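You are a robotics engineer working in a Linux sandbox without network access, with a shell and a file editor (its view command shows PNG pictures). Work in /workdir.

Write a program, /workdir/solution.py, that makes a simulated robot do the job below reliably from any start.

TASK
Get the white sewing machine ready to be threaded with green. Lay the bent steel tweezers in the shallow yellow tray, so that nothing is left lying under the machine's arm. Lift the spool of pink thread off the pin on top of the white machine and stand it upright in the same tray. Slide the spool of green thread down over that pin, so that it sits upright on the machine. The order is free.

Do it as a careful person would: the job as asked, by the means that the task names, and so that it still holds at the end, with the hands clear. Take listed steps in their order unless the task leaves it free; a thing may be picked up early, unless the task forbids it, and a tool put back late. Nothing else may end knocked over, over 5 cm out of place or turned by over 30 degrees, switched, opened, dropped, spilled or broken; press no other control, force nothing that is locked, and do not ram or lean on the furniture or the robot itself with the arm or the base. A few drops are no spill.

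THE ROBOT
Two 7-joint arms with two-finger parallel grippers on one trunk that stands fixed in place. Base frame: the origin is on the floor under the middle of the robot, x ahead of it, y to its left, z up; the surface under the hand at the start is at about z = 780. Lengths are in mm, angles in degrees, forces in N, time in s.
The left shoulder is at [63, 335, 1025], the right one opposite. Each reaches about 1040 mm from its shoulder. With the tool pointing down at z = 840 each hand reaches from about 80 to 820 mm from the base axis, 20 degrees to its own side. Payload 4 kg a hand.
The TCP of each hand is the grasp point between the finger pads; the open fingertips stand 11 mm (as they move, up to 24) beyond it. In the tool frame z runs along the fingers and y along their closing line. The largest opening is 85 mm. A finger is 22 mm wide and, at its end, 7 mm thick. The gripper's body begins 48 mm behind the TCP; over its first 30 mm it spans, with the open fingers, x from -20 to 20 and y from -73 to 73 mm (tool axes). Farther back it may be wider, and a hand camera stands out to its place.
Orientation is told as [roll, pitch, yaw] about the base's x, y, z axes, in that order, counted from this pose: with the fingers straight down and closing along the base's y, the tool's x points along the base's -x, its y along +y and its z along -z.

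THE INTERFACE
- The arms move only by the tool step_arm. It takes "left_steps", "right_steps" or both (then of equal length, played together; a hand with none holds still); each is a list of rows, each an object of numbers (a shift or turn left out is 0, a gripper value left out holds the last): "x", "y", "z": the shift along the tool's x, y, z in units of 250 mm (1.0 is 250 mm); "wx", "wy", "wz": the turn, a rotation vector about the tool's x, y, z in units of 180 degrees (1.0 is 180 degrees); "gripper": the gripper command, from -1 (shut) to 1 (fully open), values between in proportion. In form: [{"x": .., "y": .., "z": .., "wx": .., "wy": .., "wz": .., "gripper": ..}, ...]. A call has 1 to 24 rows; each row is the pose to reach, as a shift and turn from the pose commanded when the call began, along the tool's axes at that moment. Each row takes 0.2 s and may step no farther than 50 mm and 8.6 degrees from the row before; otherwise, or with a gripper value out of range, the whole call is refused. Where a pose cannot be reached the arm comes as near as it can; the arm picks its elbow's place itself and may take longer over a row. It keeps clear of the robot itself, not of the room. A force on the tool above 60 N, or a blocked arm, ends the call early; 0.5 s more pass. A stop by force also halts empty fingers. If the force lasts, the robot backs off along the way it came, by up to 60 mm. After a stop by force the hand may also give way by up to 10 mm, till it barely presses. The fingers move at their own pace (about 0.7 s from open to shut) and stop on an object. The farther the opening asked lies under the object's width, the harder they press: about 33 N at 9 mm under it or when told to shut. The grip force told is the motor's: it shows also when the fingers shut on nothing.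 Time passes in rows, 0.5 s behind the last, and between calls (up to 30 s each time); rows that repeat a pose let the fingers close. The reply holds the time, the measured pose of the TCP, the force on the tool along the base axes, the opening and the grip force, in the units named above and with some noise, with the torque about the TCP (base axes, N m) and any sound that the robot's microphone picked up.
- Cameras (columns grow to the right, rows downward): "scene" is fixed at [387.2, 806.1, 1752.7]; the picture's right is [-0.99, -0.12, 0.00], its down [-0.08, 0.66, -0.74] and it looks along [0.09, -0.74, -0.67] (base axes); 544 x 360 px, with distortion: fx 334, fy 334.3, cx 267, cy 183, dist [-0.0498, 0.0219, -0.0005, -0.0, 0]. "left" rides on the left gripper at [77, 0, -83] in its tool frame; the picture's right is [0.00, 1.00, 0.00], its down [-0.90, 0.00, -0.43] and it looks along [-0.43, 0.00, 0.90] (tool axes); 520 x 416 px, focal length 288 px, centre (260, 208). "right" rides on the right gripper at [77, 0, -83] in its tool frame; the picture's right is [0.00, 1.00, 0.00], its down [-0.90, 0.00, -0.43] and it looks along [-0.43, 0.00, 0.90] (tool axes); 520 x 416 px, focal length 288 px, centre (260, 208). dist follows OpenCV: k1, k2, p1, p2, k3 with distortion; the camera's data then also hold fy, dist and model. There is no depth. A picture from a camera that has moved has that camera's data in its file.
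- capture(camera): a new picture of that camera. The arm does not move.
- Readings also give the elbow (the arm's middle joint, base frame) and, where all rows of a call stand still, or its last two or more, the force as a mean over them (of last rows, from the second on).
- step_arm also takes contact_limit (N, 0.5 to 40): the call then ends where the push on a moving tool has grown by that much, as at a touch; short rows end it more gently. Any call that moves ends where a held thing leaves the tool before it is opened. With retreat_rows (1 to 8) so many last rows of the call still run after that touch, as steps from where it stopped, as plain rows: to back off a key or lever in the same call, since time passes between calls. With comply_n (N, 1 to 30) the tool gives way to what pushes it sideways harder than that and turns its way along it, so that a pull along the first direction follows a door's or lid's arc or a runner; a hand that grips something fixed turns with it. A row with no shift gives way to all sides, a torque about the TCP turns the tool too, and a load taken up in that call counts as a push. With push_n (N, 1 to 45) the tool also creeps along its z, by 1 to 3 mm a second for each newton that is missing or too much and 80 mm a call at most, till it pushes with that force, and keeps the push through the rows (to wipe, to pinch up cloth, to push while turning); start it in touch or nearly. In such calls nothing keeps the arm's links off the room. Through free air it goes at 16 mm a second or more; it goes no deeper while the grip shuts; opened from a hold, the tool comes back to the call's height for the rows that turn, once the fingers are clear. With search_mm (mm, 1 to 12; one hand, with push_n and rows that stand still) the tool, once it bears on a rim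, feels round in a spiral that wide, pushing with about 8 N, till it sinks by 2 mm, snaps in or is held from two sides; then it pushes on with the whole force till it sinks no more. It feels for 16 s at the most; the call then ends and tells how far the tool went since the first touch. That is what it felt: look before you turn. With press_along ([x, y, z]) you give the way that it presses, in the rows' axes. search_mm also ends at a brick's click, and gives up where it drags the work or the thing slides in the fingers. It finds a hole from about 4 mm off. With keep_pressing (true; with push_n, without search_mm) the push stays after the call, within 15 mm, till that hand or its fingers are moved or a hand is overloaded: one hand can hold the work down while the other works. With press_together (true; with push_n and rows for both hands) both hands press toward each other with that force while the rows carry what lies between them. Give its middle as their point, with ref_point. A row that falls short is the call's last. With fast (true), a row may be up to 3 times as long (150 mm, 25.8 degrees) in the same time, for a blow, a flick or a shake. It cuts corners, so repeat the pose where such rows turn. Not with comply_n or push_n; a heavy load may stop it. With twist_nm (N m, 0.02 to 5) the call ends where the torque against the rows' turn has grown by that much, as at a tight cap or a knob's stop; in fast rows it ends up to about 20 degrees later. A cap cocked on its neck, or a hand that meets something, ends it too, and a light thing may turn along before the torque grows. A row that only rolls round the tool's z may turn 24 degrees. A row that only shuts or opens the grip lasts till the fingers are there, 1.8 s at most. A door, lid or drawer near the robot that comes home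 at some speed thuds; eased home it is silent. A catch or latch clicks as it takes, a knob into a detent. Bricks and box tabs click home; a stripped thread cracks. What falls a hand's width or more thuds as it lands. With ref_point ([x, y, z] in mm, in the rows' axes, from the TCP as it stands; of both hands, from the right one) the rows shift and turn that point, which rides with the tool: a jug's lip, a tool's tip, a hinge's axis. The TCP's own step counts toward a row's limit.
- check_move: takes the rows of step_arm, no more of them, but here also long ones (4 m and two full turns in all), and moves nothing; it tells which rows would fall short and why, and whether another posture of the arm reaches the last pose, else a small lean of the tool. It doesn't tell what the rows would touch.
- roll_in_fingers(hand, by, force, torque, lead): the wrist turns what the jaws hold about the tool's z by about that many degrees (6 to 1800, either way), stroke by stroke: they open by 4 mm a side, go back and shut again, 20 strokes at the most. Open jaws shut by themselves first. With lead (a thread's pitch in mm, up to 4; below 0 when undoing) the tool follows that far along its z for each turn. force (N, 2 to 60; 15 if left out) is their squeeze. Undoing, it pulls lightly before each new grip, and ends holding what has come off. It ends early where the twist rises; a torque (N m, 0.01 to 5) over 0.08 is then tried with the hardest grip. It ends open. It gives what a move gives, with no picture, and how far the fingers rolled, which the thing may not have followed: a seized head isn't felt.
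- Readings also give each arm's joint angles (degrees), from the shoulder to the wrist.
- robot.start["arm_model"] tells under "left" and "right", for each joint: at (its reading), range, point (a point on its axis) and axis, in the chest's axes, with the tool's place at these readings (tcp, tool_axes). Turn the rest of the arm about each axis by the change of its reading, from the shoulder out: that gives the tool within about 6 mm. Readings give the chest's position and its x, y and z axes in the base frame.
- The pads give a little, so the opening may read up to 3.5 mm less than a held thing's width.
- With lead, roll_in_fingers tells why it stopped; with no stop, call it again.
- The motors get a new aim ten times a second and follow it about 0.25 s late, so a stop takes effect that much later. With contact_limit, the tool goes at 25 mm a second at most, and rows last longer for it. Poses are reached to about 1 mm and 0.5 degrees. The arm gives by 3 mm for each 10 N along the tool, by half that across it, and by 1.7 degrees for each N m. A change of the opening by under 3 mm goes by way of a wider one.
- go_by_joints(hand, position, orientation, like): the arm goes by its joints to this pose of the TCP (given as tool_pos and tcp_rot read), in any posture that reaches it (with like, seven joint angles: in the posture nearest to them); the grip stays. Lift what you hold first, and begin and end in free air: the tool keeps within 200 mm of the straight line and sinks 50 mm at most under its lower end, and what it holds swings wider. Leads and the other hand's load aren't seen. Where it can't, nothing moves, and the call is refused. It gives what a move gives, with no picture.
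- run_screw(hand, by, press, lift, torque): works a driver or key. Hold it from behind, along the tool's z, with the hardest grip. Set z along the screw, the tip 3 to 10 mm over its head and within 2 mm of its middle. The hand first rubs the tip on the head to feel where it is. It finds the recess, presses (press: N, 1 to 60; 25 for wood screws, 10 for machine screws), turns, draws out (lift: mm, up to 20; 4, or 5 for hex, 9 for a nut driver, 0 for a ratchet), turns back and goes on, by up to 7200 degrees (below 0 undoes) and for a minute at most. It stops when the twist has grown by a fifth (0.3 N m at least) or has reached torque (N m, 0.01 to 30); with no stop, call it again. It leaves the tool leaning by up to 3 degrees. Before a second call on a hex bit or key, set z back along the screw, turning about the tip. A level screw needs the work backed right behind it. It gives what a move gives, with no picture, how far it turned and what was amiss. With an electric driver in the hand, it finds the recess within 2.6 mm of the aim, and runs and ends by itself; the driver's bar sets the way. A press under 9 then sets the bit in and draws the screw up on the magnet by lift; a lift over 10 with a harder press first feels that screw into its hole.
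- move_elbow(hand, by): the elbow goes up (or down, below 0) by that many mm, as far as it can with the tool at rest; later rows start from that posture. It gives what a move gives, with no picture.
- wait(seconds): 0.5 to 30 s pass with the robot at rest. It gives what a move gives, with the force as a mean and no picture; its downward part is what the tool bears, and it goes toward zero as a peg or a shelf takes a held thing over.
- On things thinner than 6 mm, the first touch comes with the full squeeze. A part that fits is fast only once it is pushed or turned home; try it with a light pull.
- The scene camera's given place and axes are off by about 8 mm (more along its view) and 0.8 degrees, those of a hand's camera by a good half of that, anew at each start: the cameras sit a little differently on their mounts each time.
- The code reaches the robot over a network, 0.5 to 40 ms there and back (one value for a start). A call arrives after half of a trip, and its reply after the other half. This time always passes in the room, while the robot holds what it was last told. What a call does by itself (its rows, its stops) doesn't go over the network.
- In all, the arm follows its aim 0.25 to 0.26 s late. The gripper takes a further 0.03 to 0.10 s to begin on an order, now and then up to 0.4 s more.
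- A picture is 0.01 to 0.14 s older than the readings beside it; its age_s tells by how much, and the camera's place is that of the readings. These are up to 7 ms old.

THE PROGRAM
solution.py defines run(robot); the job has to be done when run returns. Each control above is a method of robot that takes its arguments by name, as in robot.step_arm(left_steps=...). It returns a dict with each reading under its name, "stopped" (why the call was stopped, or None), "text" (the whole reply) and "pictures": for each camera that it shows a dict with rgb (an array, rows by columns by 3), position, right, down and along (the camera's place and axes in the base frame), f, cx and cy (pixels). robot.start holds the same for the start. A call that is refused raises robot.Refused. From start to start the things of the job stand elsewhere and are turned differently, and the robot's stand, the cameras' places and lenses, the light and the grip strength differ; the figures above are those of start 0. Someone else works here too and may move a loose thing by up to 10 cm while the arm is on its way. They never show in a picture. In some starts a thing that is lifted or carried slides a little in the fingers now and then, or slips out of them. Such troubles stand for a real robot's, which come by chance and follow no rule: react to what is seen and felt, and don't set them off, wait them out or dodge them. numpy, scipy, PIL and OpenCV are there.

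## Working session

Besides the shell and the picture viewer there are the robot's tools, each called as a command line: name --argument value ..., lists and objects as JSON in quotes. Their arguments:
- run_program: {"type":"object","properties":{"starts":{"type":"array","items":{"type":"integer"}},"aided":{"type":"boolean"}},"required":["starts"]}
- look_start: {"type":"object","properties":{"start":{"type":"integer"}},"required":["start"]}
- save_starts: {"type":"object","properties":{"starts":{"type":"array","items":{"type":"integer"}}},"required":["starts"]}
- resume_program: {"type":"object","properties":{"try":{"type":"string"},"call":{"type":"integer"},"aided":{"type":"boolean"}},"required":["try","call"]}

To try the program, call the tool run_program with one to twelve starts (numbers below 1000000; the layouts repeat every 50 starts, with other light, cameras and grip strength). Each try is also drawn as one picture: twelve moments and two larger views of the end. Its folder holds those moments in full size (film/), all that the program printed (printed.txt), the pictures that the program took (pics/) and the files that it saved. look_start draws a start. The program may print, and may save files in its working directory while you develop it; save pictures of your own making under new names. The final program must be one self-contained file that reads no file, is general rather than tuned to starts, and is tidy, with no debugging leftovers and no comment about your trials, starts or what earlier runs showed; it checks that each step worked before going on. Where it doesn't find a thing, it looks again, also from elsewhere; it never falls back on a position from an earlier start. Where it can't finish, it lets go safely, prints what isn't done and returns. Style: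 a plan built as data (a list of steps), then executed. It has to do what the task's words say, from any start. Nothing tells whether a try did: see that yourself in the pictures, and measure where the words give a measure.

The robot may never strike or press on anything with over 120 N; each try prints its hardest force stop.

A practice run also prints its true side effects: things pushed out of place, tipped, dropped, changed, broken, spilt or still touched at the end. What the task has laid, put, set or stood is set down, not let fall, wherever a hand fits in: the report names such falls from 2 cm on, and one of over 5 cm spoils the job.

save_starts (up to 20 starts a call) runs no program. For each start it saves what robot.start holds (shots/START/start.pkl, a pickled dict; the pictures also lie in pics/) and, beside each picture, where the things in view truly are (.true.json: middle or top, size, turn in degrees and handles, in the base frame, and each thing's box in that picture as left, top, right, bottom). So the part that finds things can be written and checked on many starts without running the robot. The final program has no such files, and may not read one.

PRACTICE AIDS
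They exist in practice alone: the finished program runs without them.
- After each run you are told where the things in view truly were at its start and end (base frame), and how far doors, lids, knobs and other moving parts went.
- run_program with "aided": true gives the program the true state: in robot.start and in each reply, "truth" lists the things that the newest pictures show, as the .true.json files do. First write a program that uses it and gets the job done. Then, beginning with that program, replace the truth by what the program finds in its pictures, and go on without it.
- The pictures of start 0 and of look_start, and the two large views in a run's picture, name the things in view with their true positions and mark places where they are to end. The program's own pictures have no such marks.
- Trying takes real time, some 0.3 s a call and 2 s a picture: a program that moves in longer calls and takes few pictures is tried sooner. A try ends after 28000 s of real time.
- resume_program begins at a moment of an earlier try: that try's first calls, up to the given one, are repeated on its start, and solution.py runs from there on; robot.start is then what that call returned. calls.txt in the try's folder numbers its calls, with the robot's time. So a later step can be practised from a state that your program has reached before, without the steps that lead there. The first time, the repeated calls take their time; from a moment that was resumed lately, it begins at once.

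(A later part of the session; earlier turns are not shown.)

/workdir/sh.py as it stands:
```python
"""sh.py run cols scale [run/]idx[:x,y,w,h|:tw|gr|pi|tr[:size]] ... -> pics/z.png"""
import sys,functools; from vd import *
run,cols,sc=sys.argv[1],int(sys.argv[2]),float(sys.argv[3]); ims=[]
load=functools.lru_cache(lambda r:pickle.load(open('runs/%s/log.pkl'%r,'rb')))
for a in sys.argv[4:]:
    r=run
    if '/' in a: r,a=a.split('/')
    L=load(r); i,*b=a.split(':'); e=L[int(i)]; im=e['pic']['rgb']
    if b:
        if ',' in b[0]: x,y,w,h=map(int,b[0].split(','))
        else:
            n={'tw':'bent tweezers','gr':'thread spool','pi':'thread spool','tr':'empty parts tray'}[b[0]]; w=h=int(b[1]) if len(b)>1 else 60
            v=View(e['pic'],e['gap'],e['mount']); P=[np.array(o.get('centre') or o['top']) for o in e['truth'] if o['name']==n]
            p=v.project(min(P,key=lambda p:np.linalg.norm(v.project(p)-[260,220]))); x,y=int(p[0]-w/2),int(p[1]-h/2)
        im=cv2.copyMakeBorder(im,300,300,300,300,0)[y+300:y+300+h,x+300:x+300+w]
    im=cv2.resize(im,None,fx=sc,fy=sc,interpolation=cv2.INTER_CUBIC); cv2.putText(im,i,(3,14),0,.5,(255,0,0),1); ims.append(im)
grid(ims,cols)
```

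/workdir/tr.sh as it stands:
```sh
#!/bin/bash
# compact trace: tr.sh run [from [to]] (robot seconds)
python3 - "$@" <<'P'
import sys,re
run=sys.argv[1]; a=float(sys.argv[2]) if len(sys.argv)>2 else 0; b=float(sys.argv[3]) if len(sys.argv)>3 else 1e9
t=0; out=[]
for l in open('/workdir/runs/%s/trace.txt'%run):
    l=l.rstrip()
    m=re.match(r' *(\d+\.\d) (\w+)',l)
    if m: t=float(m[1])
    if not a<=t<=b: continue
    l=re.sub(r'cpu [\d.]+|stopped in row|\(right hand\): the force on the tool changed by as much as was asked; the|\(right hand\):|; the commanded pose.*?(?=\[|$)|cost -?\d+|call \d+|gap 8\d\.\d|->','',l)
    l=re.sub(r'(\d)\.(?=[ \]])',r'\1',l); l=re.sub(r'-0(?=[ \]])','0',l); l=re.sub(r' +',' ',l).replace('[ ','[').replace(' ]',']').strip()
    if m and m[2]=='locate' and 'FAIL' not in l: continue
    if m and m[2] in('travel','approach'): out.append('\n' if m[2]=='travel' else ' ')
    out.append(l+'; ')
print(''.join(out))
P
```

run_program --starts '[0,1,2,5,6,7]' --aided true

```text
start 0: the program ran to its end; ended at 309 s after 135 calls; force stops 0; side effects: none; picture: runs/024_start0/film.png
truly, at the start (base frame, mm): bent tweezers middle [818.0, 25.0, 865.0], turned 62.0 degrees; empty parts tray top [520.0, 280.0, 782.0], turned -90.0 degrees; thread spool middle [852.0, -105.0, 1093.0], turned 96.0 degrees; thread spool middle [352.0, 61.0, 801.0], turned 13.0 degrees; front machine spool pin top [852.0, -105.0, 1071.0], turned -90.0 degrees
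truly, at the end (base frame, mm): bent tweezers middle [522.0, 289.0, 787.0], turned 63.0 degrees; empty parts tray top [522.0, 287.0, 782.0], turned -88.0 degrees; thread spool middle [533.0, 251.0, 804.0], turned 138.0 degrees; thread spool middle [853.0, -105.0, 1093.0], turned -67.0 degrees; front machine spool pin top [852.0, -105.0, 1071.0], turned -90.0 degrees
truly, parts that move: front machine stitch dial turns from 0 (shut) to 180 (open) degrees: 0 at the start, 0 to 0 on the way, 0 at the end; front machine bobbin winder slides from 0 (shut) to 10 (open) mm: 0 at the start, 0 to 0 on the way, 0 at the end; front machine stitch length dial turns from 0 (shut) to 120 (open) degrees: 40 at the start, 40 to 40 on the way, 40 at the end; front machine tension dial turns from 0 (shut) to 200 (open) degrees: 80 at the start, 78.3 to 80 on the way, 78.3 at the end; front machine handwheel turns from 0 (shut) to 360 (open) degrees: -0 at the start, -0 to -0 on the way, 0 at the end; front machine reverse lever slides from 0 (shut) to 13 (open) mm: -0 at the start, -0 to -0 on the way, -0 at the end; tweezers leg turns from 0 (shut) to 3 (open) degrees: -0 at the start, -0 to 3.1 on the way, -0 at the end; rear machine stitch dial turns from 0 (shut) to 180 (open) degrees: 0 at the start, 0 to 0 on the way, 0 at the end
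The job is done.

start 1: the program ran to its end; ended at 269 s after 115 calls; force stops 0; side effects: none; picture: runs/024_start1/film.png
truly, at the start (base frame, mm): bent tweezers middle [768.0, -26.0, 865.0], turned 62.0 degrees; empty parts tray top [470.0, 230.0, 782.0], turned -90.0 degrees; thread spool middle [802.0, -155.0, 1093.0], turned 96.0 degrees; thread spool middle [386.0, 22.0, 801.0], turned -5.0 degrees; front machine spool pin top [802.0, -155.0, 1071.0], turned -90.0 degrees; front machine stitch dial middle [696.0, -158.0, 1010.0], turned to 0.0 degrees (shut 0.0, open 180.0); front machine bobbin winder middle [756.0, -128.0, 1076.0], slid to 0.0 (shut 0.0, open 10.0)
truly, at the end (base frame, mm): bent tweezers middle [473.0, 233.0, 787.0], turned 58.0 degrees; empty parts tray top [471.0, 231.0, 782.0], turned -90.0 degrees; thread spool middle [485.0, 199.0, 804.0], turned 135.0 degrees; thread spool middle [801.0, -156.0, 1093.0], turned -94.0 degrees; front machine spool pin top [802.0, -155.0, 1071.0], turned -90.0 degrees; front machine stitch dial middle [696.0, -158.0, 1010.0], turned to 0.0 degrees (shut 0.0, open 180.0); front machine bobbin winder middle [756.0, -128.0, 1076.0], slid to 0.0 (shut 0.0, open 10.0)
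truly, parts that move: front machine stitch dial turns from 0 (shut) to 180 (open) degrees: 0 at the start, 0 to 0 on the way, 0 at the end; front machine bobbin winder slides from 0 (shut) to 10 (open) mm: 0 at the start, 0 to 0 on the way, 0 at the end; front machine stitch length dial turns from 0 (shut) to 120 (open) degrees: 40 at the start, 40 to 40 on the way, 40 at the end; front machine tension dial turns from 0 (shut) to 200 (open) degrees: 80 at the start, 80 to 80 on the way, 80 at the end; front machine handwheel turns from 0 (shut) to 360 (open) degrees: -0 at the start, -0 to -0 on the way, -0 at the end; front machine reverse lever slides from 0 (shut) to 13 (open) mm: -0 at the start, -0 to -0 on the way, -0 at the end; tweezers leg turns from 0 (shut) to 3 (open) degrees: -0 at the start, -0 to 3.1 on the way, -0 at the end; front machine bobbin cover slides from 0 (shut) to 32 (open) mm: 0 at the start, 0 to 0 on the way, 0 at the end
The job is done.

start 2: the program ran to its end; ended at 296 s after 132 calls; force stops 0; side effects: none; picture: runs/024_start2/film.png
truly, at the start (base frame, mm): bent tweezers middle [818.0, -25.0, 865.0], turned 62.0 degrees; empty parts tray top [520.0, 230.0, 782.0], turned -90.0 degrees; thread spool middle [852.0, -155.0, 1093.0], turned 96.0 degrees; thread spool middle [379.0, 119.0, 801.0], turned 91.0 degrees; front machine spool pin top [852.0, -155.0, 1071.0], turned -90.0 degrees; front machine stitch dial middle [746.0, -158.0, 1010.0], turned to 0.0 degrees (shut 0.0, open 180.0); sewing pedal middle [671.0, -380.0, 810.0], turned to -0.0 degrees (shut 0.0, open 10.0)
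truly, at the end (base frame, mm): bent tweezers middle [524.0, 233.0, 787.0], turned 57.0 degrees; empty parts tray top [520.0, 230.0, 782.0], turned -90.0 degrees; thread spool middle [508.0, 265.0, 804.0], turned 161.0 degrees; thread spool middle [853.0, -155.0, 1093.0], turned 10.0 degrees; front machine spool pin top [852.0, -155.0, 1071.0], turned -90.0 degrees
truly, parts that move: front machine stitch dial turns from 0 (shut) to 180 (open) degrees: 0 at the start, 0 to 0 on the way, 0 at the end; sewing pedal turns from 0 (shut) to 10 (open) degrees: -0 at the start, -0 to -0 on the way, -0 at the end; front machine bobbin winder slides from 0 (shut) to 10 (open) mm: 0 at the start, 0 to 0 on the way, 0 at the end; front machine stitch length dial turns from 0 (shut) to 120 (open) degrees: 40 at the start, 40 to 40 on the way, 40 at the end; front machine tension dial turns from 0 (shut) to 200 (open) degrees: 80 at the start, 80 to 80 on the way, 80 at the end; front machine handwheel turns from 0 (shut) to 360 (open) degrees: -0 at the start, -0 to -0 on the way, 0 at the end; front machine reverse lever slides from 0 (shut) to 13 (open) mm: -0 at the start, -0 to -0 on the way, -0 at the end; tweezers leg turns from 0 (shut) to 3 (open) degrees: -0 at the start, -0 to 3.1 on the way, -0 at the end
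The job is done.

start 5: the program ran to its end; ended at 351 s after 147 calls; force stops 0; side effects: none; picture: runs/024_start5/film.png
truly, at the start (base frame, mm): bent tweezers middle [768.0, -26.0, 865.0], turned 62.0 degrees; empty parts tray top [470.0, 230.0, 782.0], turned -90.0 degrees; thread spool middle [802.0, -155.0, 1093.0], turned 96.0 degrees; thread spool middle [541.0, -174.0, 801.0], turned 33.0 degrees; front machine spool pin top [802.0, -155.0, 1071.0], turned -90.0 degrees; front machine stitch dial middle [696.0, -158.0, 1010.0], turned to 0.0 degrees (shut 0.0, open 180.0); front machine bobbin winder middle [756.0, -128.0, 1076.0], slid to 0.0 (shut 0.0, open 10.0)
truly, at the end (base frame, mm): bent tweezers middle [469.0, 231.0, 783.0], turned -57.0 degrees; empty parts tray top [470.0, 230.0, 782.0], turned -90.0 degrees; thread spool middle [801.0, -156.0, 1093.0], turned 6.0 degrees; front machine spool pin top [802.0, -155.0, 1071.0], turned -90.0 degrees; front machine stitch dial middle [696.0, -158.0, 1010.0], turned to 0.0 degrees (shut 0.0, open 180.0); front machine bobbin winder middle [756.0, -128.0, 1076.0], slid to 0.0 (shut 0.0, open 10.0)
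truly, parts that move: front machine stitch dial turns from 0 (shut) to 180 (open) degrees: 0 at the start, 0 to 0 on the way, 0 at the end; front machine bobbin winder slides from 0 (shut) to 10 (open) mm: 0 at the start, 0 to 0 on the way, 0 at the end; front machine stitch length dial turns from 0 (shut) to 120 (open) degrees: 40 at the start, 40 to 40 on the way, 40 at the end; front machine tension dial turns from 0 (shut) to 200 (open) degrees: 80 at the start, 80 to 80 on the way, 80 at the end; front machine handwheel turns from 0 (shut) to 360 (open) degrees: -0 at the start, -0 to -0 on the way, -0 at the end; front machine reverse lever slides from 0 (shut) to 13 (open) mm: -0 at the start, -0 to -0 on the way, -0 at the end; tweezers leg turns from 0 (shut) to 3 (open) degrees: -0 at the start, -0 to 3.1 on the way, -0 at the end; front machine bobbin cover slides from 0 (shut) to 32 (open) mm: 0 at the start, 0 to 0 on the way, 0 at the end
Trying to lay the tweezers in the tray: the fingers lost the tweezers.
The job is done.

start 6: the program ran to its end; ended at 301 s after 121 calls; force stops 0; side effects: none; picture: runs/024_start6/film.png
truly, at the start (base frame, mm): bent tweezers middle [668.0, -126.0, 865.0], turned 62.0 degrees; empty parts tray top [370.0, 130.0, 782.0], turned -90.0 degrees; thread spool middle [702.0, -255.0, 1093.0], turned 96.0 degrees; thread spool middle [274.0, -88.0, 801.0], turned 149.0 degrees; front machine spool pin top [702.0, -255.0, 1071.0], turned -90.0 degrees; front machine stitch dial middle [596.0, -258.0, 1010.0], turned to 0.0 degrees (shut 0.0, open 180.0); front machine bobbin winder middle [656.0, -228.0, 1076.0], slid to 0.0 (shut 0.0, open 10.0); front machine tension dial middle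 [658.0, -112.0, 1073.0], turned to 80.0 degrees (shut 0.0, open 200.0); front machine stitch length dial middle [596.0, -258.0, 944.0], turned to 40.0 degrees (shut 0.0, open 120.0)
truly, at the end (base frame, mm): bent tweezers middle [365.0, 132.0, 787.0], turned 123.0 degrees; empty parts tray top [370.0, 130.0, 782.0], turned -90.0 degrees; thread spool middle [378.0, 164.0, 804.0], turned -163.0 degrees; thread spool middle [702.0, -256.0, 1093.0], turned 63.0 degrees; front machine spool pin top [702.0, -255.0, 1071.0], turned -90.0 degrees; front machine tension dial middle [658.0, -112.0, 1073.0], turned to 80.0 degrees (shut 0.0, open 200.0); front machine bobbin winder middle [656.0, -228.0, 1076.0], slid to 0.0 (shut 0.0, open 10.0); front machine stitch dial middle [596.0, -258.0, 1010.0], turned to 0.0 degrees (shut 0.0, open 180.0); front machine stitch length dial middle [596.0, -258.0, 944.0], turned to 40.0 degrees (shut 0.0, open 120.0); front machine handwheel middle [666.0, -328.0, 1000.0], turned to -0.0 degrees (shut 0.0, open 360.0)
truly, parts that move: front machine stitch dial turns from 0 (shut) to 180 (open) degrees: 0 at the start, 0 to 0 on the way, 0 at the end; front machine bobbin winder slides from 0 (shut) to 10 (open) mm: 0 at the start, 0 to 0 on the way, 0 at the end; front machine tension dial turns from 0 (shut) to 200 (open) degrees: 80 at the start, 80 to 80 on the way, 80 at the end; front machine stitch length dial turns from 0 (shut) to 120 (open) degrees: 40 at the start, 40 to 40 on the way, 40 at the end; front machine handwheel turns from 0 (shut) to 360 (open) degrees: -0 at the start, -0 to -0 on the way, -0 at the end; front machine reverse lever slides from 0 (shut) to 13 (open) mm: -0 at the start, -0 to -0 on the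 way, -0 at the end; tweezers leg turns from 0 (shut) to 3 (open) degrees: -0 at the start, -0 to 3.1 on the way, -0 at the end; front machine bobbin cover slides from 0 (shut) to 32 (open) mm: 0 at the start, 0 to 0 on the way, 0 at the end
The job is done.

start 7: the program ran to its end; ended at 389 s after 167 calls; force stops 0; side effects: none; picture: runs/024_start7/film.png
truly, at the start (base frame, mm): bent tweezers middle [668.0, -25.0, 865.0], turned 62.0 degrees; empty parts tray top [370.0, 230.0, 782.0], turned -90.0 degrees; thread spool middle [702.0, -155.0, 1093.0], turned 96.0 degrees; thread spool middle [285.0, 185.0, 801.0], turned 89.0 degrees; front machine spool pin top [702.0, -155.0, 1071.0], turned -90.0 degrees; front machine stitch dial middle [596.0, -158.0, 1010.0], turned to 0.0 degrees (shut 0.0, open 180.0); front machine handwheel middle [666.0, -227.0, 1000.0], turned to -0.0 degrees (shut 0.0, open 360.0); front machine stitch length dial middle [596.0, -158.0, 944.0], turned to 40.0 degrees (shut 0.0, open 120.0); sewing pedal middle [521.0, -380.0, 810.0], turned to -0.0 degrees (shut 0.0, open 10.0); front machine reverse lever middle [595.0, -158.0, 890.0], slid to -0.0 (shut 0.0, open 13.0); foot control middle [530.0, -380.0, 791.0], turned -90.0 degrees; front machine power switch middle [646.0, -223.0, 834.0], turned to -0.0 degrees (shut 0.0, open 24.0); front machine tension dial middle [658.0, -12.0, 1073.0], turned to 80.0 degrees (shut 0.0, open 200.0); sewing machine middle [657.0, -52.0, 949.0], turned -90.0 degrees
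truly, at the end (base frame, mm): empty parts tray top [365.0, 227.0, 782.0], turned -91.0 degrees; thread spool middle [702.0, -154.0, 1093.0], turned 8.0 degrees; front machine spool pin top [702.0, -155.0, 1071.0], turned -90.0 degrees; front machine bobbin winder middle [656.0, -128.0, 1076.0], slid to 0.0 (shut 0.0, open 10.0); front machine stitch dial middle [596.0, -158.0, 1010.0], turned to 0.0 degrees (shut 0.0, open 180.0); front machine tension dial middle [658.0, -12.0, 1073.0], turned to 80.0 degrees (shut 0.0, open 200.0); front machine take-up lever middle [641.0, 31.0, 1047.0], slid to 0.0 (shut 0.0, open 46.0); front machine stitch length dial middle [596.0, -158.0, 944.0], turned to 40.0 degrees (shut 0.0, open 120.0); front machine handwheel middle [666.0, -227.0, 1000.0], turned to 0.0 degrees (shut 0.0, open 360.0)
truly, parts that move: front machine stitch dial turns from 0 (shut) to 180 (open) degrees: 0 at the start, 0 to 0 on the way, 0 at the end; front machine handwheel turns from 0 (shut) to 360 (open) degrees: -0 at the start, -0 to -0 on the way, 0 at the end; front machine stitch length dial turns from 0 (shut) to 120 (open) degrees: 40 at the start, 40 to 40 on the way, 40 at the end; sewing pedal turns from 0 (shut) to 10 (open) degrees: -0 at the start, -0 to -0 on the way, -0 at the end; front machine reverse lever slides from 0 (shut) to 13 (open) mm: -0 at the start, -0 to -0 on the way, -0 at the end; front machine power switch turns from 0 (shut) to 24 (open) degrees: -0 at the start, -0 to -0 on the way, -0 at the end; front machine tension dial turns from 0 (shut) to 200 (open) degrees: 80 at the start, 80 to 80 on the way, 80 at the end; front machine take-up lever slides from 0 (shut) to 46 (open) mm: 0 at the start, 0 to 0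 on the way, 0 at the end
Trying to slide the green spool over the pin: the fingers missed the green spool.
The job is done.
```

```bash
cd /workdir && for s in 0 7; do echo "=== $s"; ./tr.sh 024_start$s; done
```

```text
=== 0

4.4 travel [300 620 1250] yaw -9 dip 59; 
15.1 travel [385 -150 1300] yaw 0 dip 22; pic 0; 
22.6 travel [618 -90 1130] yaw 26 dip 24; pic 1; 
30.7 travel [415 -242 1009] yaw 75 dip 33; pic 2; saw gr err[1 -2 0] 0/0 | tr err[0 -6 0] 0; 
38.4 travel [488 145 877] yaw 75 dip 33; pic 3; saw tr err[1 -1 0] 0; 
43.8 travel [696 -22 923] yaw 30 dip 26; pic 4; saw tw err[-1 -1 -2] 0 clarity 0.94; 
60.4 travel [711 22 929] yaw 0 dip 25; pic 5; saw tw err[-1 -1 -2] 0 clarity 0.91;  61.4 approach tweezers [812 24 883] yaw 0 dip 25; stop 7 [811.2 24.6 878.5] [-0.5 -1 0.4] gap 55.1; 72.3 lower [812 24 877] 1.0; shut tweezers gap 1.4 [-13.6 0.3 13.1] [42 0 91]; 
83.6 travel [466 195 912] yaw 57 dip 34; pic 6 gap 1.4 hold [-13.6 0.3 13.1] tw err[-1 -1 -1] -1; saw tr err[0 -1 0] 0;  84.6 approach tray [518 276 810] yaw 57 dip 26; stop 4 [518.1 276.4 805.2] [-0.6 -0.6 0.3] gap 1.4; 95.9 lower [518 276 806] -1.1; 97.0 release 18; 
104.5 travel [507 222 939] yaw 75 dip 66; pic 7; saw tr err[1 -1 0] 0 | tw err[4 7 -1] 1 clarity 0.95; 
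116.8 travel [489 225 909] yaw 58 dip 59; pic 8; saw tr err[1 0 0] 0 | tw err[3 6 -1] 1 clarity 0.86;  117.8 approach tweezers [517 270 814] yaw 58 dip 59; stop 8 [517.6 271.3 808.5] [-1.2 0 1.3] gap 26.1; 130.1 lower [517 270 808] 0.2; shut tweezers gap 2.2 [5.5 -0.3 29.4] [87 0 50]; 
137.7 travel [489 230 961] yaw 57 dip 69; pic 9 gap 2.2 hold [5.5 -0.3 29.4] tw err[2 6 -2] -1; saw tr err[1 -1 0] 0;  138.7 approach tray [506 269 816] yaw 56 dip 61; stop 4 [505.6 270.1 810.6] [0.4 0.4 -0.2] gap 2.2; 150.0 lower [506 269 812] -1.0; 150.9 release 18; 
155.4 travel [501 227 939] yaw 75 dip 66; pic 10; saw tr err[0 0 0] 0 | tw err[0 -1 -1] 1 clarity 0.96; 
165.9 travel [725 -107 1156] yaw 0 dip 26; pic 11; saw pi err[1 0 -1] 0/0; 
171.1 travel [779 -106 1168] yaw 0 dip 29; pic 12; saw pi err[1 0 -1] 0/0;  172.1 approach pink spool [848 -105 1163] yaw 0 dip 29; shut pink spool gap 27.7 [-5.3 -1.1 11.5] [87 0 -50]; pic 13 gap 27.7 hold [-5.6 -0.1 10.8] pi err[0 0 -1] 0/0; pic 14 gap 27.7 hold [-5.6 -0.1 10.7] pi err[0 0 -1] 0/0; 
198.1 travel [439 198 901] yaw 29 dip 29; pic 15 gap 27.7 hold [-5.5 -0.1 10.5] pi err[0 0 0] 0/0; saw tr err[-1 -1 0] 0;  199.1 approach tray [524 247 813] yaw 29 dip 29; stop 14 [524.2 248.1 813.5] [-0.2 -0.1 0.8] gap 27.7; 213.0 lower [524 247 813] 0.0; 214.0 release 39.0; 
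221.5 travel [465 135 898] yaw 60 dip 33; pic 16; saw pi err[2 2 -3] 0/0 | tr err[1 -1 0] 0; 
231.9 travel [390 -69 896] yaw 105 dip 33; pic 17; saw gr err[1 1 0] 0/0 | pi err[2 2 -3] 0/0 | tr err[1 -1 0] 0; 
236.9 travel [367 -12 877] yaw 100 dip 29; pic 18; saw gr err[1 1 0] 0/0 | pi err[2 2 -3] 0/0 | tr err[1 -1 0] 0;  238.0 approach green spool [354 56 872] yaw 100 dip 29; shut green spool gap 27.9 [-8.2 -1.8 10.5] [87 0 -50]; 
258.7 travel [792 -131 1161] yaw 20 dip 30; pic 19 gap 27.9 hold [-8.2 0 10.5] gr err[0 0 0] 0/0; saw;  259.7 approach [847 -107 1105] yaw 20 dip 29; stop 22 [848.2 -107.3 1105.3] [0.2 -0.2 0.4] gap 27.9; 270.3 lower [847 -107 1105] 0.4; pic 20 gap 27.9 hold [-8.2 0 9.4] gr err[-1 0 0] 1/0; 271.3 seated True; 272.9 release 46; 
277.3 travel [727 -141 1157] yaw 15 dip 26; pic 21; saw gr err[1 0 -1] 0/0; 
285.3 travel [499 221 938] yaw 75 dip 66; pic 22; saw tr err[1 -1 0] 0 | tw err[-1 -1 -1] 1 clarity 0.87; 
294.9 travel [503 124 896] yaw 75 dip 33; pic 23; saw pi err[2 2 -3] 0/0 | tr err[1 -1 0] 0; 
303.1 travel [729 -141 1156] yaw 15 dip 26; pic 24; saw gr err[1 0 -1] 0/0; 
308.6 travel [385 -150 1300] yaw 0 dip 22; 
=== 7

5.5 travel [300 620 1250] yaw -9 dip 59; 
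12.2 travel [385 -150 1300] yaw 0 dip 22; pic 0; 
20.4 travel [458 -64 1130] yaw -3 dip 24; pic 1; 
32.8 travel [331 -304 1009] yaw 91 dip 33; pic 2; saw gr err[0 7 0] 0/0 | tr err[1 6 0] 0; 
40.5 travel [374 103 877] yaw 91 dip 33; pic 3; saw gr err[-1 1 0] 0/0 | tr err[0 0 0] 0; 
52.6 travel [530 -12 923] yaw 1 dip 26; pic 4; saw tw err[1 -1 -2] 0 clarity 0.85; 
66.0 travel [563 -28 929] yaw 1 dip 25; pic 5; saw tw err[0 0 -2] 0 clarity 0.84;  67.0 approach tweezers [662 -26 883] yaw 1 dip 25; stop 7 [662.3 -24.9 878.5] [-0.2 -0.8 1.6] gap 55.3; 78.0 lower [662 -26 877] 1.0; shut tweezers gap 1.6 [-13.9 0.3 12.6] [42 0 91]; 
87.7 travel [315 146 912] yaw 57 dip 34; pic 6 gap 1.6 hold [-13.9 0.3 12.6] tw err[-2 -3 6] -1; saw tr err[0 -1 0] 0;  88.7 approach tray [368 227 810] yaw 57 dip 26; stop 3 [368.6 227.1 807.7] [-0.6 0.1 0.7] gap 1.6; 100.0 lower [368 227 806] 1.4; 101.1 release 18; 
110.1 travel [357 173 942] yaw 76 dip 66; pic 7; saw tr err[0 0 0] 0 | tw err[2 4 -1] 1 clarity 0.93; 
125.0 travel [369 224 921] yaw 58 dip 90; pic 8; saw gr err[0 -1 0] 0/0 | tr err[1 1 0] 0 | tw err[-1 1 -1] 0 clarity 0.74;  126.0 approach tweezers [366 221 812] yaw 57 dip 90; stop 7 [366 220.6 806.4] [0.6 -1 1.8] gap 25.6; 138.3 lower [366 221 806] 0.4; shut tweezers gap 1.8 [11.9 -0.3 20.5] [100 0 0]; 
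148.2 travel [364 233 963] yaw 122 dip 100; pic 9 gap 1.8 hold [11.9 -0.3 20.5] tw err[-1 0 -1] -1; saw gr err[0 0 0] 0/0 | tr err[-1 1 0] 0;  149.3 approach tray [370 220 813] yaw 122 dip 92; stop 3 [369.8 219.4 809.5] [0.3 -0.6 0.7] gap 1.8; 161.1 lower [370 220 809] 0.4; 162.2 release 18; 
167.9 travel [349 170 941] yaw 76 dip 66; pic 10; saw tr err[1 0 0] 0 | tw err[-1 -2 -1] 0 clarity 0.87; 
181.3 travel [578 -161 1156] yaw 1 dip 26; pic 11; saw pi err[2 -1 -1] 0/0; 
186.5 travel [630 -144 1168] yaw -8 dip 29; pic 12; saw pi err[1 -1 -1] 0/0;  187.6 approach pink spool [698 -155 1163] yaw -8 dip 29; shut pink spool gap 27.0 [-5.9 -0.2 10.7] [87 0 -50]; pic 13 gap 27.0 hold [-6.3 -0.1 10.5] pi err[0 0 -1] 0/0; pic 14 gap 27.0 hold [-8.4 -0.2 11.1] pi err[1 0 -1] 1/1; 
217.1 travel [405 163 906] yaw 105 dip 31; pic 15 gap 27.0 hold [-9.9 -0.1 11.6] pi err[-1 3 0] 16/7; saw gr err[0 0 0] 0/0 | tr err[1 0 0] 0; 
228.3 travel [399 187 933] yaw 105 dip 47; pic 16 gap 27.0 hold [-10.1 -0.1 11.8] pi err[-1 3 -1] 0/9; saw gr err[0 0 0] 0/0 | tr err[1 0 0] 0;  229.3 approach tray [379 262 819] yaw 105 dip 47; stop 14 [378.3 261.9 819.8] [-0.2 0.2 0] gap 27.0; 243.5 lower [379 262 819] 0.8; 244.4 release 38.0; 
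251.7 travel [346 133 899] yaw 76 dip 33; pic 17; saw gr err[-1 1 0] 0/0 | pi err[1 3 -3] 0/0 | tr err[1 0 0] 0; 
261.3 travel [321 58 896] yaw 106 dip 33; pic 18; saw gr err[-1 2 0] 0/0 | pi err[0 6 -3] 0/0 | tr err[0 1 0] 0; 
266.2 travel [311 117 877] yaw 111 dip 29; pic 19; saw gr err[-1 1 0] 0/0 | pi err[1 4 -3] 0/0 | tr err[0 0 0] 0;  267.2 approach green spool [286 181 872] yaw 111 dip 29; 
280.5 travel [322 58 896] yaw 106 dip 33; pic 20; saw gr err[-1 2 0] 0/0 | pi err[1 6 -3] 0/0 | tr err[0 1 0] 0; 
288.3 travel [276 176 877] yaw 101 dip 29; pic 21; saw gr err[0 1 0] 0/0 | pi err[2 2 -2] 0/0 | tr err[0 0 0] 0;  289.3 approach green spool [263 243 872] yaw 101 dip 29; shut green spool gap 26.8 [-6 0.6 9.3] [87 0 -50]; 
310.6 travel [646 -189 1158] yaw 31 dip 29; pic 22 gap 26.8 hold [-4.3 -0.4 15] gr err[6 4 -1] 20/2; saw; 
319.8 travel [641 -180 1163] yaw 21 dip 50; pic 23 gap 26.8 hold [-7.2 -0.1 8.6] gr err[0 0 -1] 17/19; saw; 
328.4 travel [643 -179 1159] yaw 21 dip 32; pic 24 gap 26.8 hold [-7.1 -0.1 8.7] gr err[0 1 0] 0/1; saw;  329.4 approach [699 -157 1103] yaw 21 dip 32; stop 6 [699.3 -157.3 1149.4] [-0.3 -0.2 0.1] gap 26.8; 336.9 lower [699 -157 1103] 46.2; pic 25 gap 26.8 hold [-7.1 -0.1 8.7] gr err[0 0 0] 0/1; 337.9 seated False; stop 2 it sank and bears again, or is held from two sides; the com [699.2 -155.4 1102.8] [0.4 0.1 -0.6] gap 26.8; pic 26 gap 26.8 hold [-3.8 -0.4 14.4] gr err[6 3 -1] 18/0; 346.3 seated True; 348.0 release 46; 
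353.4 travel [597 -219 1156] yaw 31 dip 26; pic 27; saw gr err[2 0 -1] 0/0; 
365.3 travel [351 169 938] yaw 76 dip 66; pic 28; saw tr err[1 0 0] 0 | tw err[0 -2 -1] 0 clarity 0.76; 
374.0 travel [386 123 896] yaw 91 dip 33; pic 29; saw pi err[-1 3 -3] 0/0 | tr err[0 0 0] 0; 
382.5 travel [593 -221 1156] yaw 31 dip 26; pic 30; saw gr err[2 0 -1] 0/0; 
389.4 travel [385 -150 1300] yaw 0 dip 22; 
```

```bash
cd /workdir && python3 - <<'P'
import pickle
for r in ('024_start0','023_start13'):
    L=pickle.load(open(f'runs/{r}/log.pkl','rb'))
    print(r,[(e['tag'],[ {k:v for k,v in o.items() if k in('turned_to','position','value','at','angle','q')} or o for o in e['truth'] if 'tension' in o['name']]) for e in L if any('tension' in o['name'] for o in e['truth'])][:1])
    for e in L:
        for o in e['truth']:
            if 'tension' in o['name']: print(e['tag'],{k:v for k,v in o.items() if k not in('name','box')})
P
python3 sh.py 024_start7 3 2 13:160,130,200,200 15:160,130,200,200 16:160,130,200,200 22:160,130,200,200 23:160,130,200,200 26:160,130,200,200
```

```text
024_start0 [('1', [{'name': 'front machine tension dial', 'centre': [808.0, 38.0, 1073.0], 'handles': [[808.0, 38.0, 1074.0]], 'moves': 'turns', 'axis': [0.0, 0.0, -1.0], 'pivot': [808.0, 38.0, 1067.0], 'now': 80.0, 'shut_open': [0.0, 200.0]}])]
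1 {'centre': [808.0, 38.0, 1073.0], 'handles': [[808.0, 38.0, 1074.0]], 'moves': 'turns', 'axis': [0.0, 0.0, -1.0], 'pivot': [808.0, 38.0, 1067.0], 'now': 80.0, 'shut_open': [0.0, 200.0]}
3 {'centre': [808.0, 38.0, 1073.0], 'handles': [[808.0, 38.0, 1074.0]], 'moves': 'turns', 'axis': [0.0, 0.0, -1.0], 'pivot': [808.0, 38.0, 1067.0], 'now': 80.0, 'shut_open': [0.0, 200.0]}
6 {'centre': [808.0, 38.0, 1073.0], 'handles': [[808.0, 38.0, 1074.0]], 'moves': 'turns', 'axis': [0.0, 0.0, -1.0], 'pivot': [808.0, 38.0, 1067.0], 'now': 80.0, 'shut_open': [0.0, 200.0]}
7 {'centre': [808.0, 38.0, 1073.0], 'handles': [[808.0, 38.0, 1074.0]], 'moves': 'turns', 'axis': [0.0, 0.0, -1.0], 'pivot': [808.0, 38.0, 1067.0], 'now': 80.0, 'shut_open': [0.0, 200.0]}
8 {'centre': [808.0, 38.0, 1073.0], 'handles': [[808.0, 38.0, 1074.0]], 'moves': 'turns', 'axis': [0.0, 0.0, -1.0], 'pivot': [808.0, 38.0, 1067.0], 'now': 80.0, 'shut_open': [0.0, 200.0]}
9 {'centre': [808.0, 38.0, 1073.0], 'handles': [[808.0, 38.0, 1074.0]], 'moves': 'turns', 'axis': [0.0, 0.0, -1.0], 'pivot': [808.0, 38.0, 1067.0], 'now': 80.0, 'shut_open': [0.0, 200.0]}
10 {'centre': [808.0, 38.0, 1073.0], 'handles': [[808.0, 38.0, 1074.0]], 'moves': 'turns', 'axis': [0.0, 0.0, -1.0], 'pivot': [808.0, 38.0, 1067.0], 'now': 80.0, 'shut_open': [0.0, 200.0]}
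11 {'centre': [808.0, 38.0, 1073.0], 'handles': [[808.0, 38.0, 1074.0]], 'moves': 'turns', 'axis': [0.0, 0.0, -1.0], 'pivot': [808.0, 38.0, 1067.0], 'now': 80.0, 'shut_open': [0.0, 200.0]}
12 {'centre': [808.0, 38.0, 1073.0], 'handles': [[808.0, 38.0, 1074.0]], 'moves': 'turns', 'axis': [0.0, 0.0, -1.0], 'pivot': [808.0, 38.0, 1067.0], 'now': 80.0, 'shut_open': [0.0, 200.0]}
13 {'centre': [808.0, 38.0, 1073.0], 'handles': [[808.0, 38.0, 1074.0]], 'moves': 'turns', 'axis': [0.0, 0.0, -1.0], 'pivot': [808.0, 38.0, 1067.0], 'now': 80.0, 'shut_open': [0.0, 200.0]}
14 {'centre': [808.0, 38.0, 1073.0], 'handles': [[808.0, 38.0, 1074.0]], 'moves': 'turns', 'axis': [0.0, 0.0, -1.0], 'pivot': [808.0, 38.0, 1067.0], 'now': 80.0, 'shut_open': [0.0, 200.0]}
14 {'centre': [1000.0, 75.0, 1073.0], 'handles': [[1000.0, 75.0, 1073.0]], 'moves': 'turns', 'axis': [0.0, 0.0, -1.0], 'pivot': [1000.0, 75.0, 1066.0], 'now': 80.0, 'shut_open': [0.0, 200.0]}
16 {'centre': [808.0, 38.0, 1073.0], 'handles': [[808.0, 38.0, 1074.0]], 'moves': 'turns', 'axis': [0.0, 0.0, -1.0], 'pivot': [808.0, 38.0, 1067.0], 'now': 78.3, 'shut_open': [0.0, 200.0]}
19 {'centre': [808.0, 38.0, 1073.0], 'handles': [[808.0, 38.0, 1074.0]], 'moves': 'turns', 'axis': [0.0, 0.0, -1.0], 'pivot': [808.0, 38.0, 1067.0], 'now': 78.3, 'shut_open': [0.0, 200.0]}
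20 {'centre': [808.0, 38.0, 1073.0], 'handles': [[808.0, 38.0, 1074.0]], 'moves': 'turns', 'axis': [0.0, 0.0, -1.0], 'pivot': [808.0, 38.0, 1067.0], 'now': 78.3, 'shut_open': [0.0, 200.0]}
21 {'centre': [808.0, 38.0, 1073.0], 'handles': [[808.0, 38.0, 1074.0]], 'moves': 'turns', 'axis': [0.0, 0.0, -1.0], 'pivot': [808.0, 38.0, 1067.0], 'now': 78.3, 'shut_open': [0.0, 200.0]}
22 {'centre': [808.0, 38.0, 1073.0], 'handles': [[808.0, 38.0, 1074.0]], 'moves': 'turns', 'axis': [0.0, 0.0, -1.0], 'pivot': [808.0, 38.0, 1067.0], 'now': 78.3, 'shut_open': [0.0, 200.0]}
23 {'centre': [808.0, 38.0, 1073.0], 'handles': [[808.0, 38.0, 1074.0]], 'moves': 'turns', 'axis': [0.0, 0.0, -1.0], 'pivot': [808.0, 38.0, 1067.0], 'now': 78.3, 'shut_open': [0.0, 200.0]}
24 {'centre': [808.0, 38.0, 1073.0], 'handles': [[808.0, 38.0, 1074.0]], 'moves': 'turns', 'axis': [0.0, 0.0, -1.0], 'pivot': [808.0, 38.0, 1067.0], 'now': 78.3, 'shut_open': [0.0, 200.0]}
023_start13 [('1', [{'name': 'front machine tension dial', 'centre': [958.0, -12.0, 1073.0], 'handles': [[958.0, -12.0, 1074.0]], 'moves': 'turns', 'axis': [0.0, 0.0, -1.0], 'pivot': [958.0, -12.0, 1067.0], 'now': 80.0, 'shut_open': [0.0, 200.0]}])]
1 {'centre': [958.0, -12.0, 1073.0], 'handles': [[958.0, -12.0, 1074.0]], 'moves': 'turns', 'axis': [0.0, 0.0, -1.0], 'pivot': [958.0, -12.0, 1067.0], 'now': 80.0, 'shut_open': [0.0, 200.0]}
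6 {'centre': [958.0, -12.0, 1073.0], 'handles': [[958.0, -12.0, 1074.0]], 'moves': 'turns', 'axis': [0.0, 0.0, -1.0], 'pivot': [958.0, -12.0, 1067.0], 'now': 80.0, 'shut_open': [0.0, 200.0]}
7 {'centre': [958.0, -12.0, 1073.0], 'handles': [[958.0, -12.0, 1074.0]], 'moves': 'turns', 'axis': [0.0, 0.0, -1.0], 'pivot': [958.0, -12.0, 1067.0], 'now': 80.0, 'shut_open': [0.0, 200.0]}
8 {'centre': [958.0, -12.0, 1073.0], 'handles': [[958.0, -12.0, 1074.0]], 'moves': 'turns', 'axis': [0.0, 0.0, -1.0], 'pivot': [958.0, -12.0, 1067.0], 'now': 80.0, 'shut_open': [0.0, 200.0]}
9 {'centre': [958.0, -12.0, 1073.0], 'handles': [[958.0, -12.0, 1074.0]], 'moves': 'turns', 'axis': [0.0, 0.0, -1.0], 'pivot': [958.0, -12.0, 1067.0], 'now': 80.0, 'shut_open': [0.0, 200.0]}
10 {'centre': [958.0, -12.0, 1073.0], 'handles': [[958.0, -12.0, 1074.0]], 'moves': 'turns', 'axis': [0.0, 0.0, -1.0], 'pivot': [958.0, -12.0, 1067.0], 'now': 80.0, 'shut_open': [0.0, 200.0]}
10 {'centre': [1150.0, 25.0, 1073.0], 'handles': [[1150.0, 25.0, 1073.0]], 'moves': 'turns', 'axis': [0.0, 0.0, -1.0], 'pivot': [1150.0, 25.0, 1066.0], 'now': 80.0, 'shut_open': [0.0, 200.0]}
11 {'centre': [958.0, -12.0, 1073.0], 'handles': [[958.0, -12.0, 1074.0]], 'moves': 'turns', 'axis': [0.0, 0.0, -1.0], 'pivot': [958.0, -12.0, 1067.0], 'now': 80.0, 'shut_open': [0.0, 200.0]}
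11 {'centre': [1150.0, 25.0, 1073.0], 'handles': [[1150.0, 25.0, 1073.0]], 'moves': 'turns', 'axis': [0.0, 0.0, -1.0], 'pivot': [1150.0, 25.0, 1066.0], 'now': 80.0, 'shut_open': [0.0, 200.0]}
14 {'centre': [958.0, -12.0, 1073.0], 'handles': [[958.0, -12.0, 1074.0]], 'moves': 'turns', 'axis': [0.0, 0.0, -1.0], 'pivot': [958.0, -12.0, 1067.0], 'now': 79.7, 'shut_open': [0.0, 200.0]}
16 {'centre': [958.0, -12.0, 1073.0], 'handles': [[958.0, -12.0, 1074.0]], 'moves': 'turns', 'axis': [0.0, 0.0, -1.0], 'pivot': [958.0, -12.0, 1067.0], 'now': 79.7, 'shut_open': [0.0, 200.0]}
16 {'centre': [1150.0, 25.0, 1073.0], 'handles': [[1150.0, 25.0, 1073.0]], 'moves': 'turns', 'axis': [0.0, 0.0, -1.0], 'pivot': [1150.0, 25.0, 1066.0], 'now': 80.0, 'shut_open': [0.0, 200.0]}
17 {'centre': [958.0, -12.0, 1073.0], 'handles': [[958.0, -12.0, 1074.0]], 'moves': 'turns', 'axis': [0.0, 0.0, -1.0], 'pivot': [958.0, -12.0, 1067.0], 'now': 79.7, 'shut_open': [0.0, 200.0]}
17 {'centre': [1150.0, 25.0, 1073.0], 'handles': [[1150.0, 25.0, 1073.0]], 'moves': 'turns', 'axis': [0.0, 0.0, -1.0], 'pivot': [1150.0, 25.0, 1066.0], 'now': 80.0, 'shut_open': [0.0, 200.0]}
18 {'centre': [958.0, -12.0, 1073.0], 'handles': [[958.0, -12.0, 1074.0]], 'moves': 'turns', 'axis': [0.0, 0.0, -1.0], 'pivot': [958.0, -12.0, 1067.0], 'now': 79.7, 'shut_open': [0.0, 200.0]}
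18 {'centre': [1150.0, 25.0, 1073.0], 'handles': [[1150.0, 25.0, 1073.0]], 'moves': 'turns', 'axis': [0.0, 0.0, -1.0], 'pivot': [1150.0, 25.0, 1066.0], 'now': 80.0, 'shut_open': [0.0, 200.0]}
19 {'centre': [958.0, -12.0, 1073.0], 'handles': [[958.0, -12.0, 1074.0]], 'moves': 'turns', 'axis': [0.0, 0.0, -1.0], 'pivot': [958.0, -12.0, 1067.0], 'now': 79.7, 'shut_open': [0.0, 200.0]}
20 {'centre': [958.0, -12.0, 1073.0], 'handles': [[958.0, -12.0, 1074.0]], 'moves': 'turns', 'axis': [0.0, 0.0, -1.0], 'pivot': [958.0, -12.0, 1067.0], 'now': 79.7, 'shut_open': [0.0, 200.0]}
22 {'centre': [958.0, -12.0, 1073.0], 'handles': [[958.0, -12.0, 1074.0]], 'moves': 'turns', 'axis': [0.0, 0.0, -1.0], 'pivot': [958.0, -12.0, 1067.0], 'now': 79.7, 'shut_open': [0.0, 200.0]}
```

```bash
cd /workdir && cp pics/z.png pics/z1.png && python3 sh.py 024_start0 2 1.4 1 14 16 21 && ./tr.sh 023_start13 150 260
```

```text
152.2 travel [586 140 894] yaw 29 dip 25; pic 12 gap 26.7 hold [-6.4 0.1 10.2] pi err[0 -1 1] 1/2; saw tr err[-4 -1 0] 0;  153.2 approach tray [676 194 814] yaw 29 dip 26; stop 14 [676.3 193 814.4] [0.3 -0.4 0.4] gap 26.7; 168.1 lower [676 194 814] 0.5; 169.0 release 38; 
174.8 travel [588 101 899] yaw 45 dip 33; pic 13; saw pi err[-1 0 -3] 0/1 | tr err[-3 -1 0] 0; 
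185.1 travel [616 -160 896] yaw 75 dip 33; pic 14; saw gr err[-2 -2 0] 0/0 | pi err[-1 0 -3] 0/1 | tr err[-3 -1 0] 0; 
191.8 travel [603 -88 872] yaw 50 dip 26; pic 15; saw gr err[-2 0 0] 0/0 | pi err[-1 0 -3] 0/1 | tr err[-3 -1 0] 0;  192.8 approach green spool [650 -32 871] yaw 50 dip 26; shut green spool gap 27.7 [-5.4 -1.6 8] [90 0 -44]; 
212.3 travel [939 -167 1157] yaw 10 dip 25; pic 16 gap 26.9 hold [-6.4 0.1 6.4] gr err[0 0 0] 3/4; saw;  213.4 approach [998 -155 1101] yaw 10 dip 26; stop 20 [999 -155.8 1105.7] [1.1 0.6 -1.5] gap 26.9; 223.6 lower [998 -155 1101] 4.7; pic 17 gap 26.9 hold [-5.8 -0.1 2.2] gr err[-4 -1 2] 5/3; 224.7 seated False; stop 2 it sank and bears again, or is held from two sides; the com [999 -156.1 1102.5] [1.2 1.1 -0.4] gap 26.9; pic 18 gap 26.9 hold [-5.9 0.1 2.9] gr err[-3 -1 3] 4/3; 232.3 seated True; 233.9 release 46; 
240.4 travel [869 -157 1160] yaw 0 dip 26; pic 19; saw gr err[-2 1 -1] 0/0; 
248.2 travel [652 171 938] yaw 75 dip 66; pic 20; saw tw err[-3 -1 -1] 1 clarity 0.88; 
258.1 travel [641 67 896] yaw 75 dip 33; pic 21; saw pi err[-2 -1 -3] 0/1; 
```

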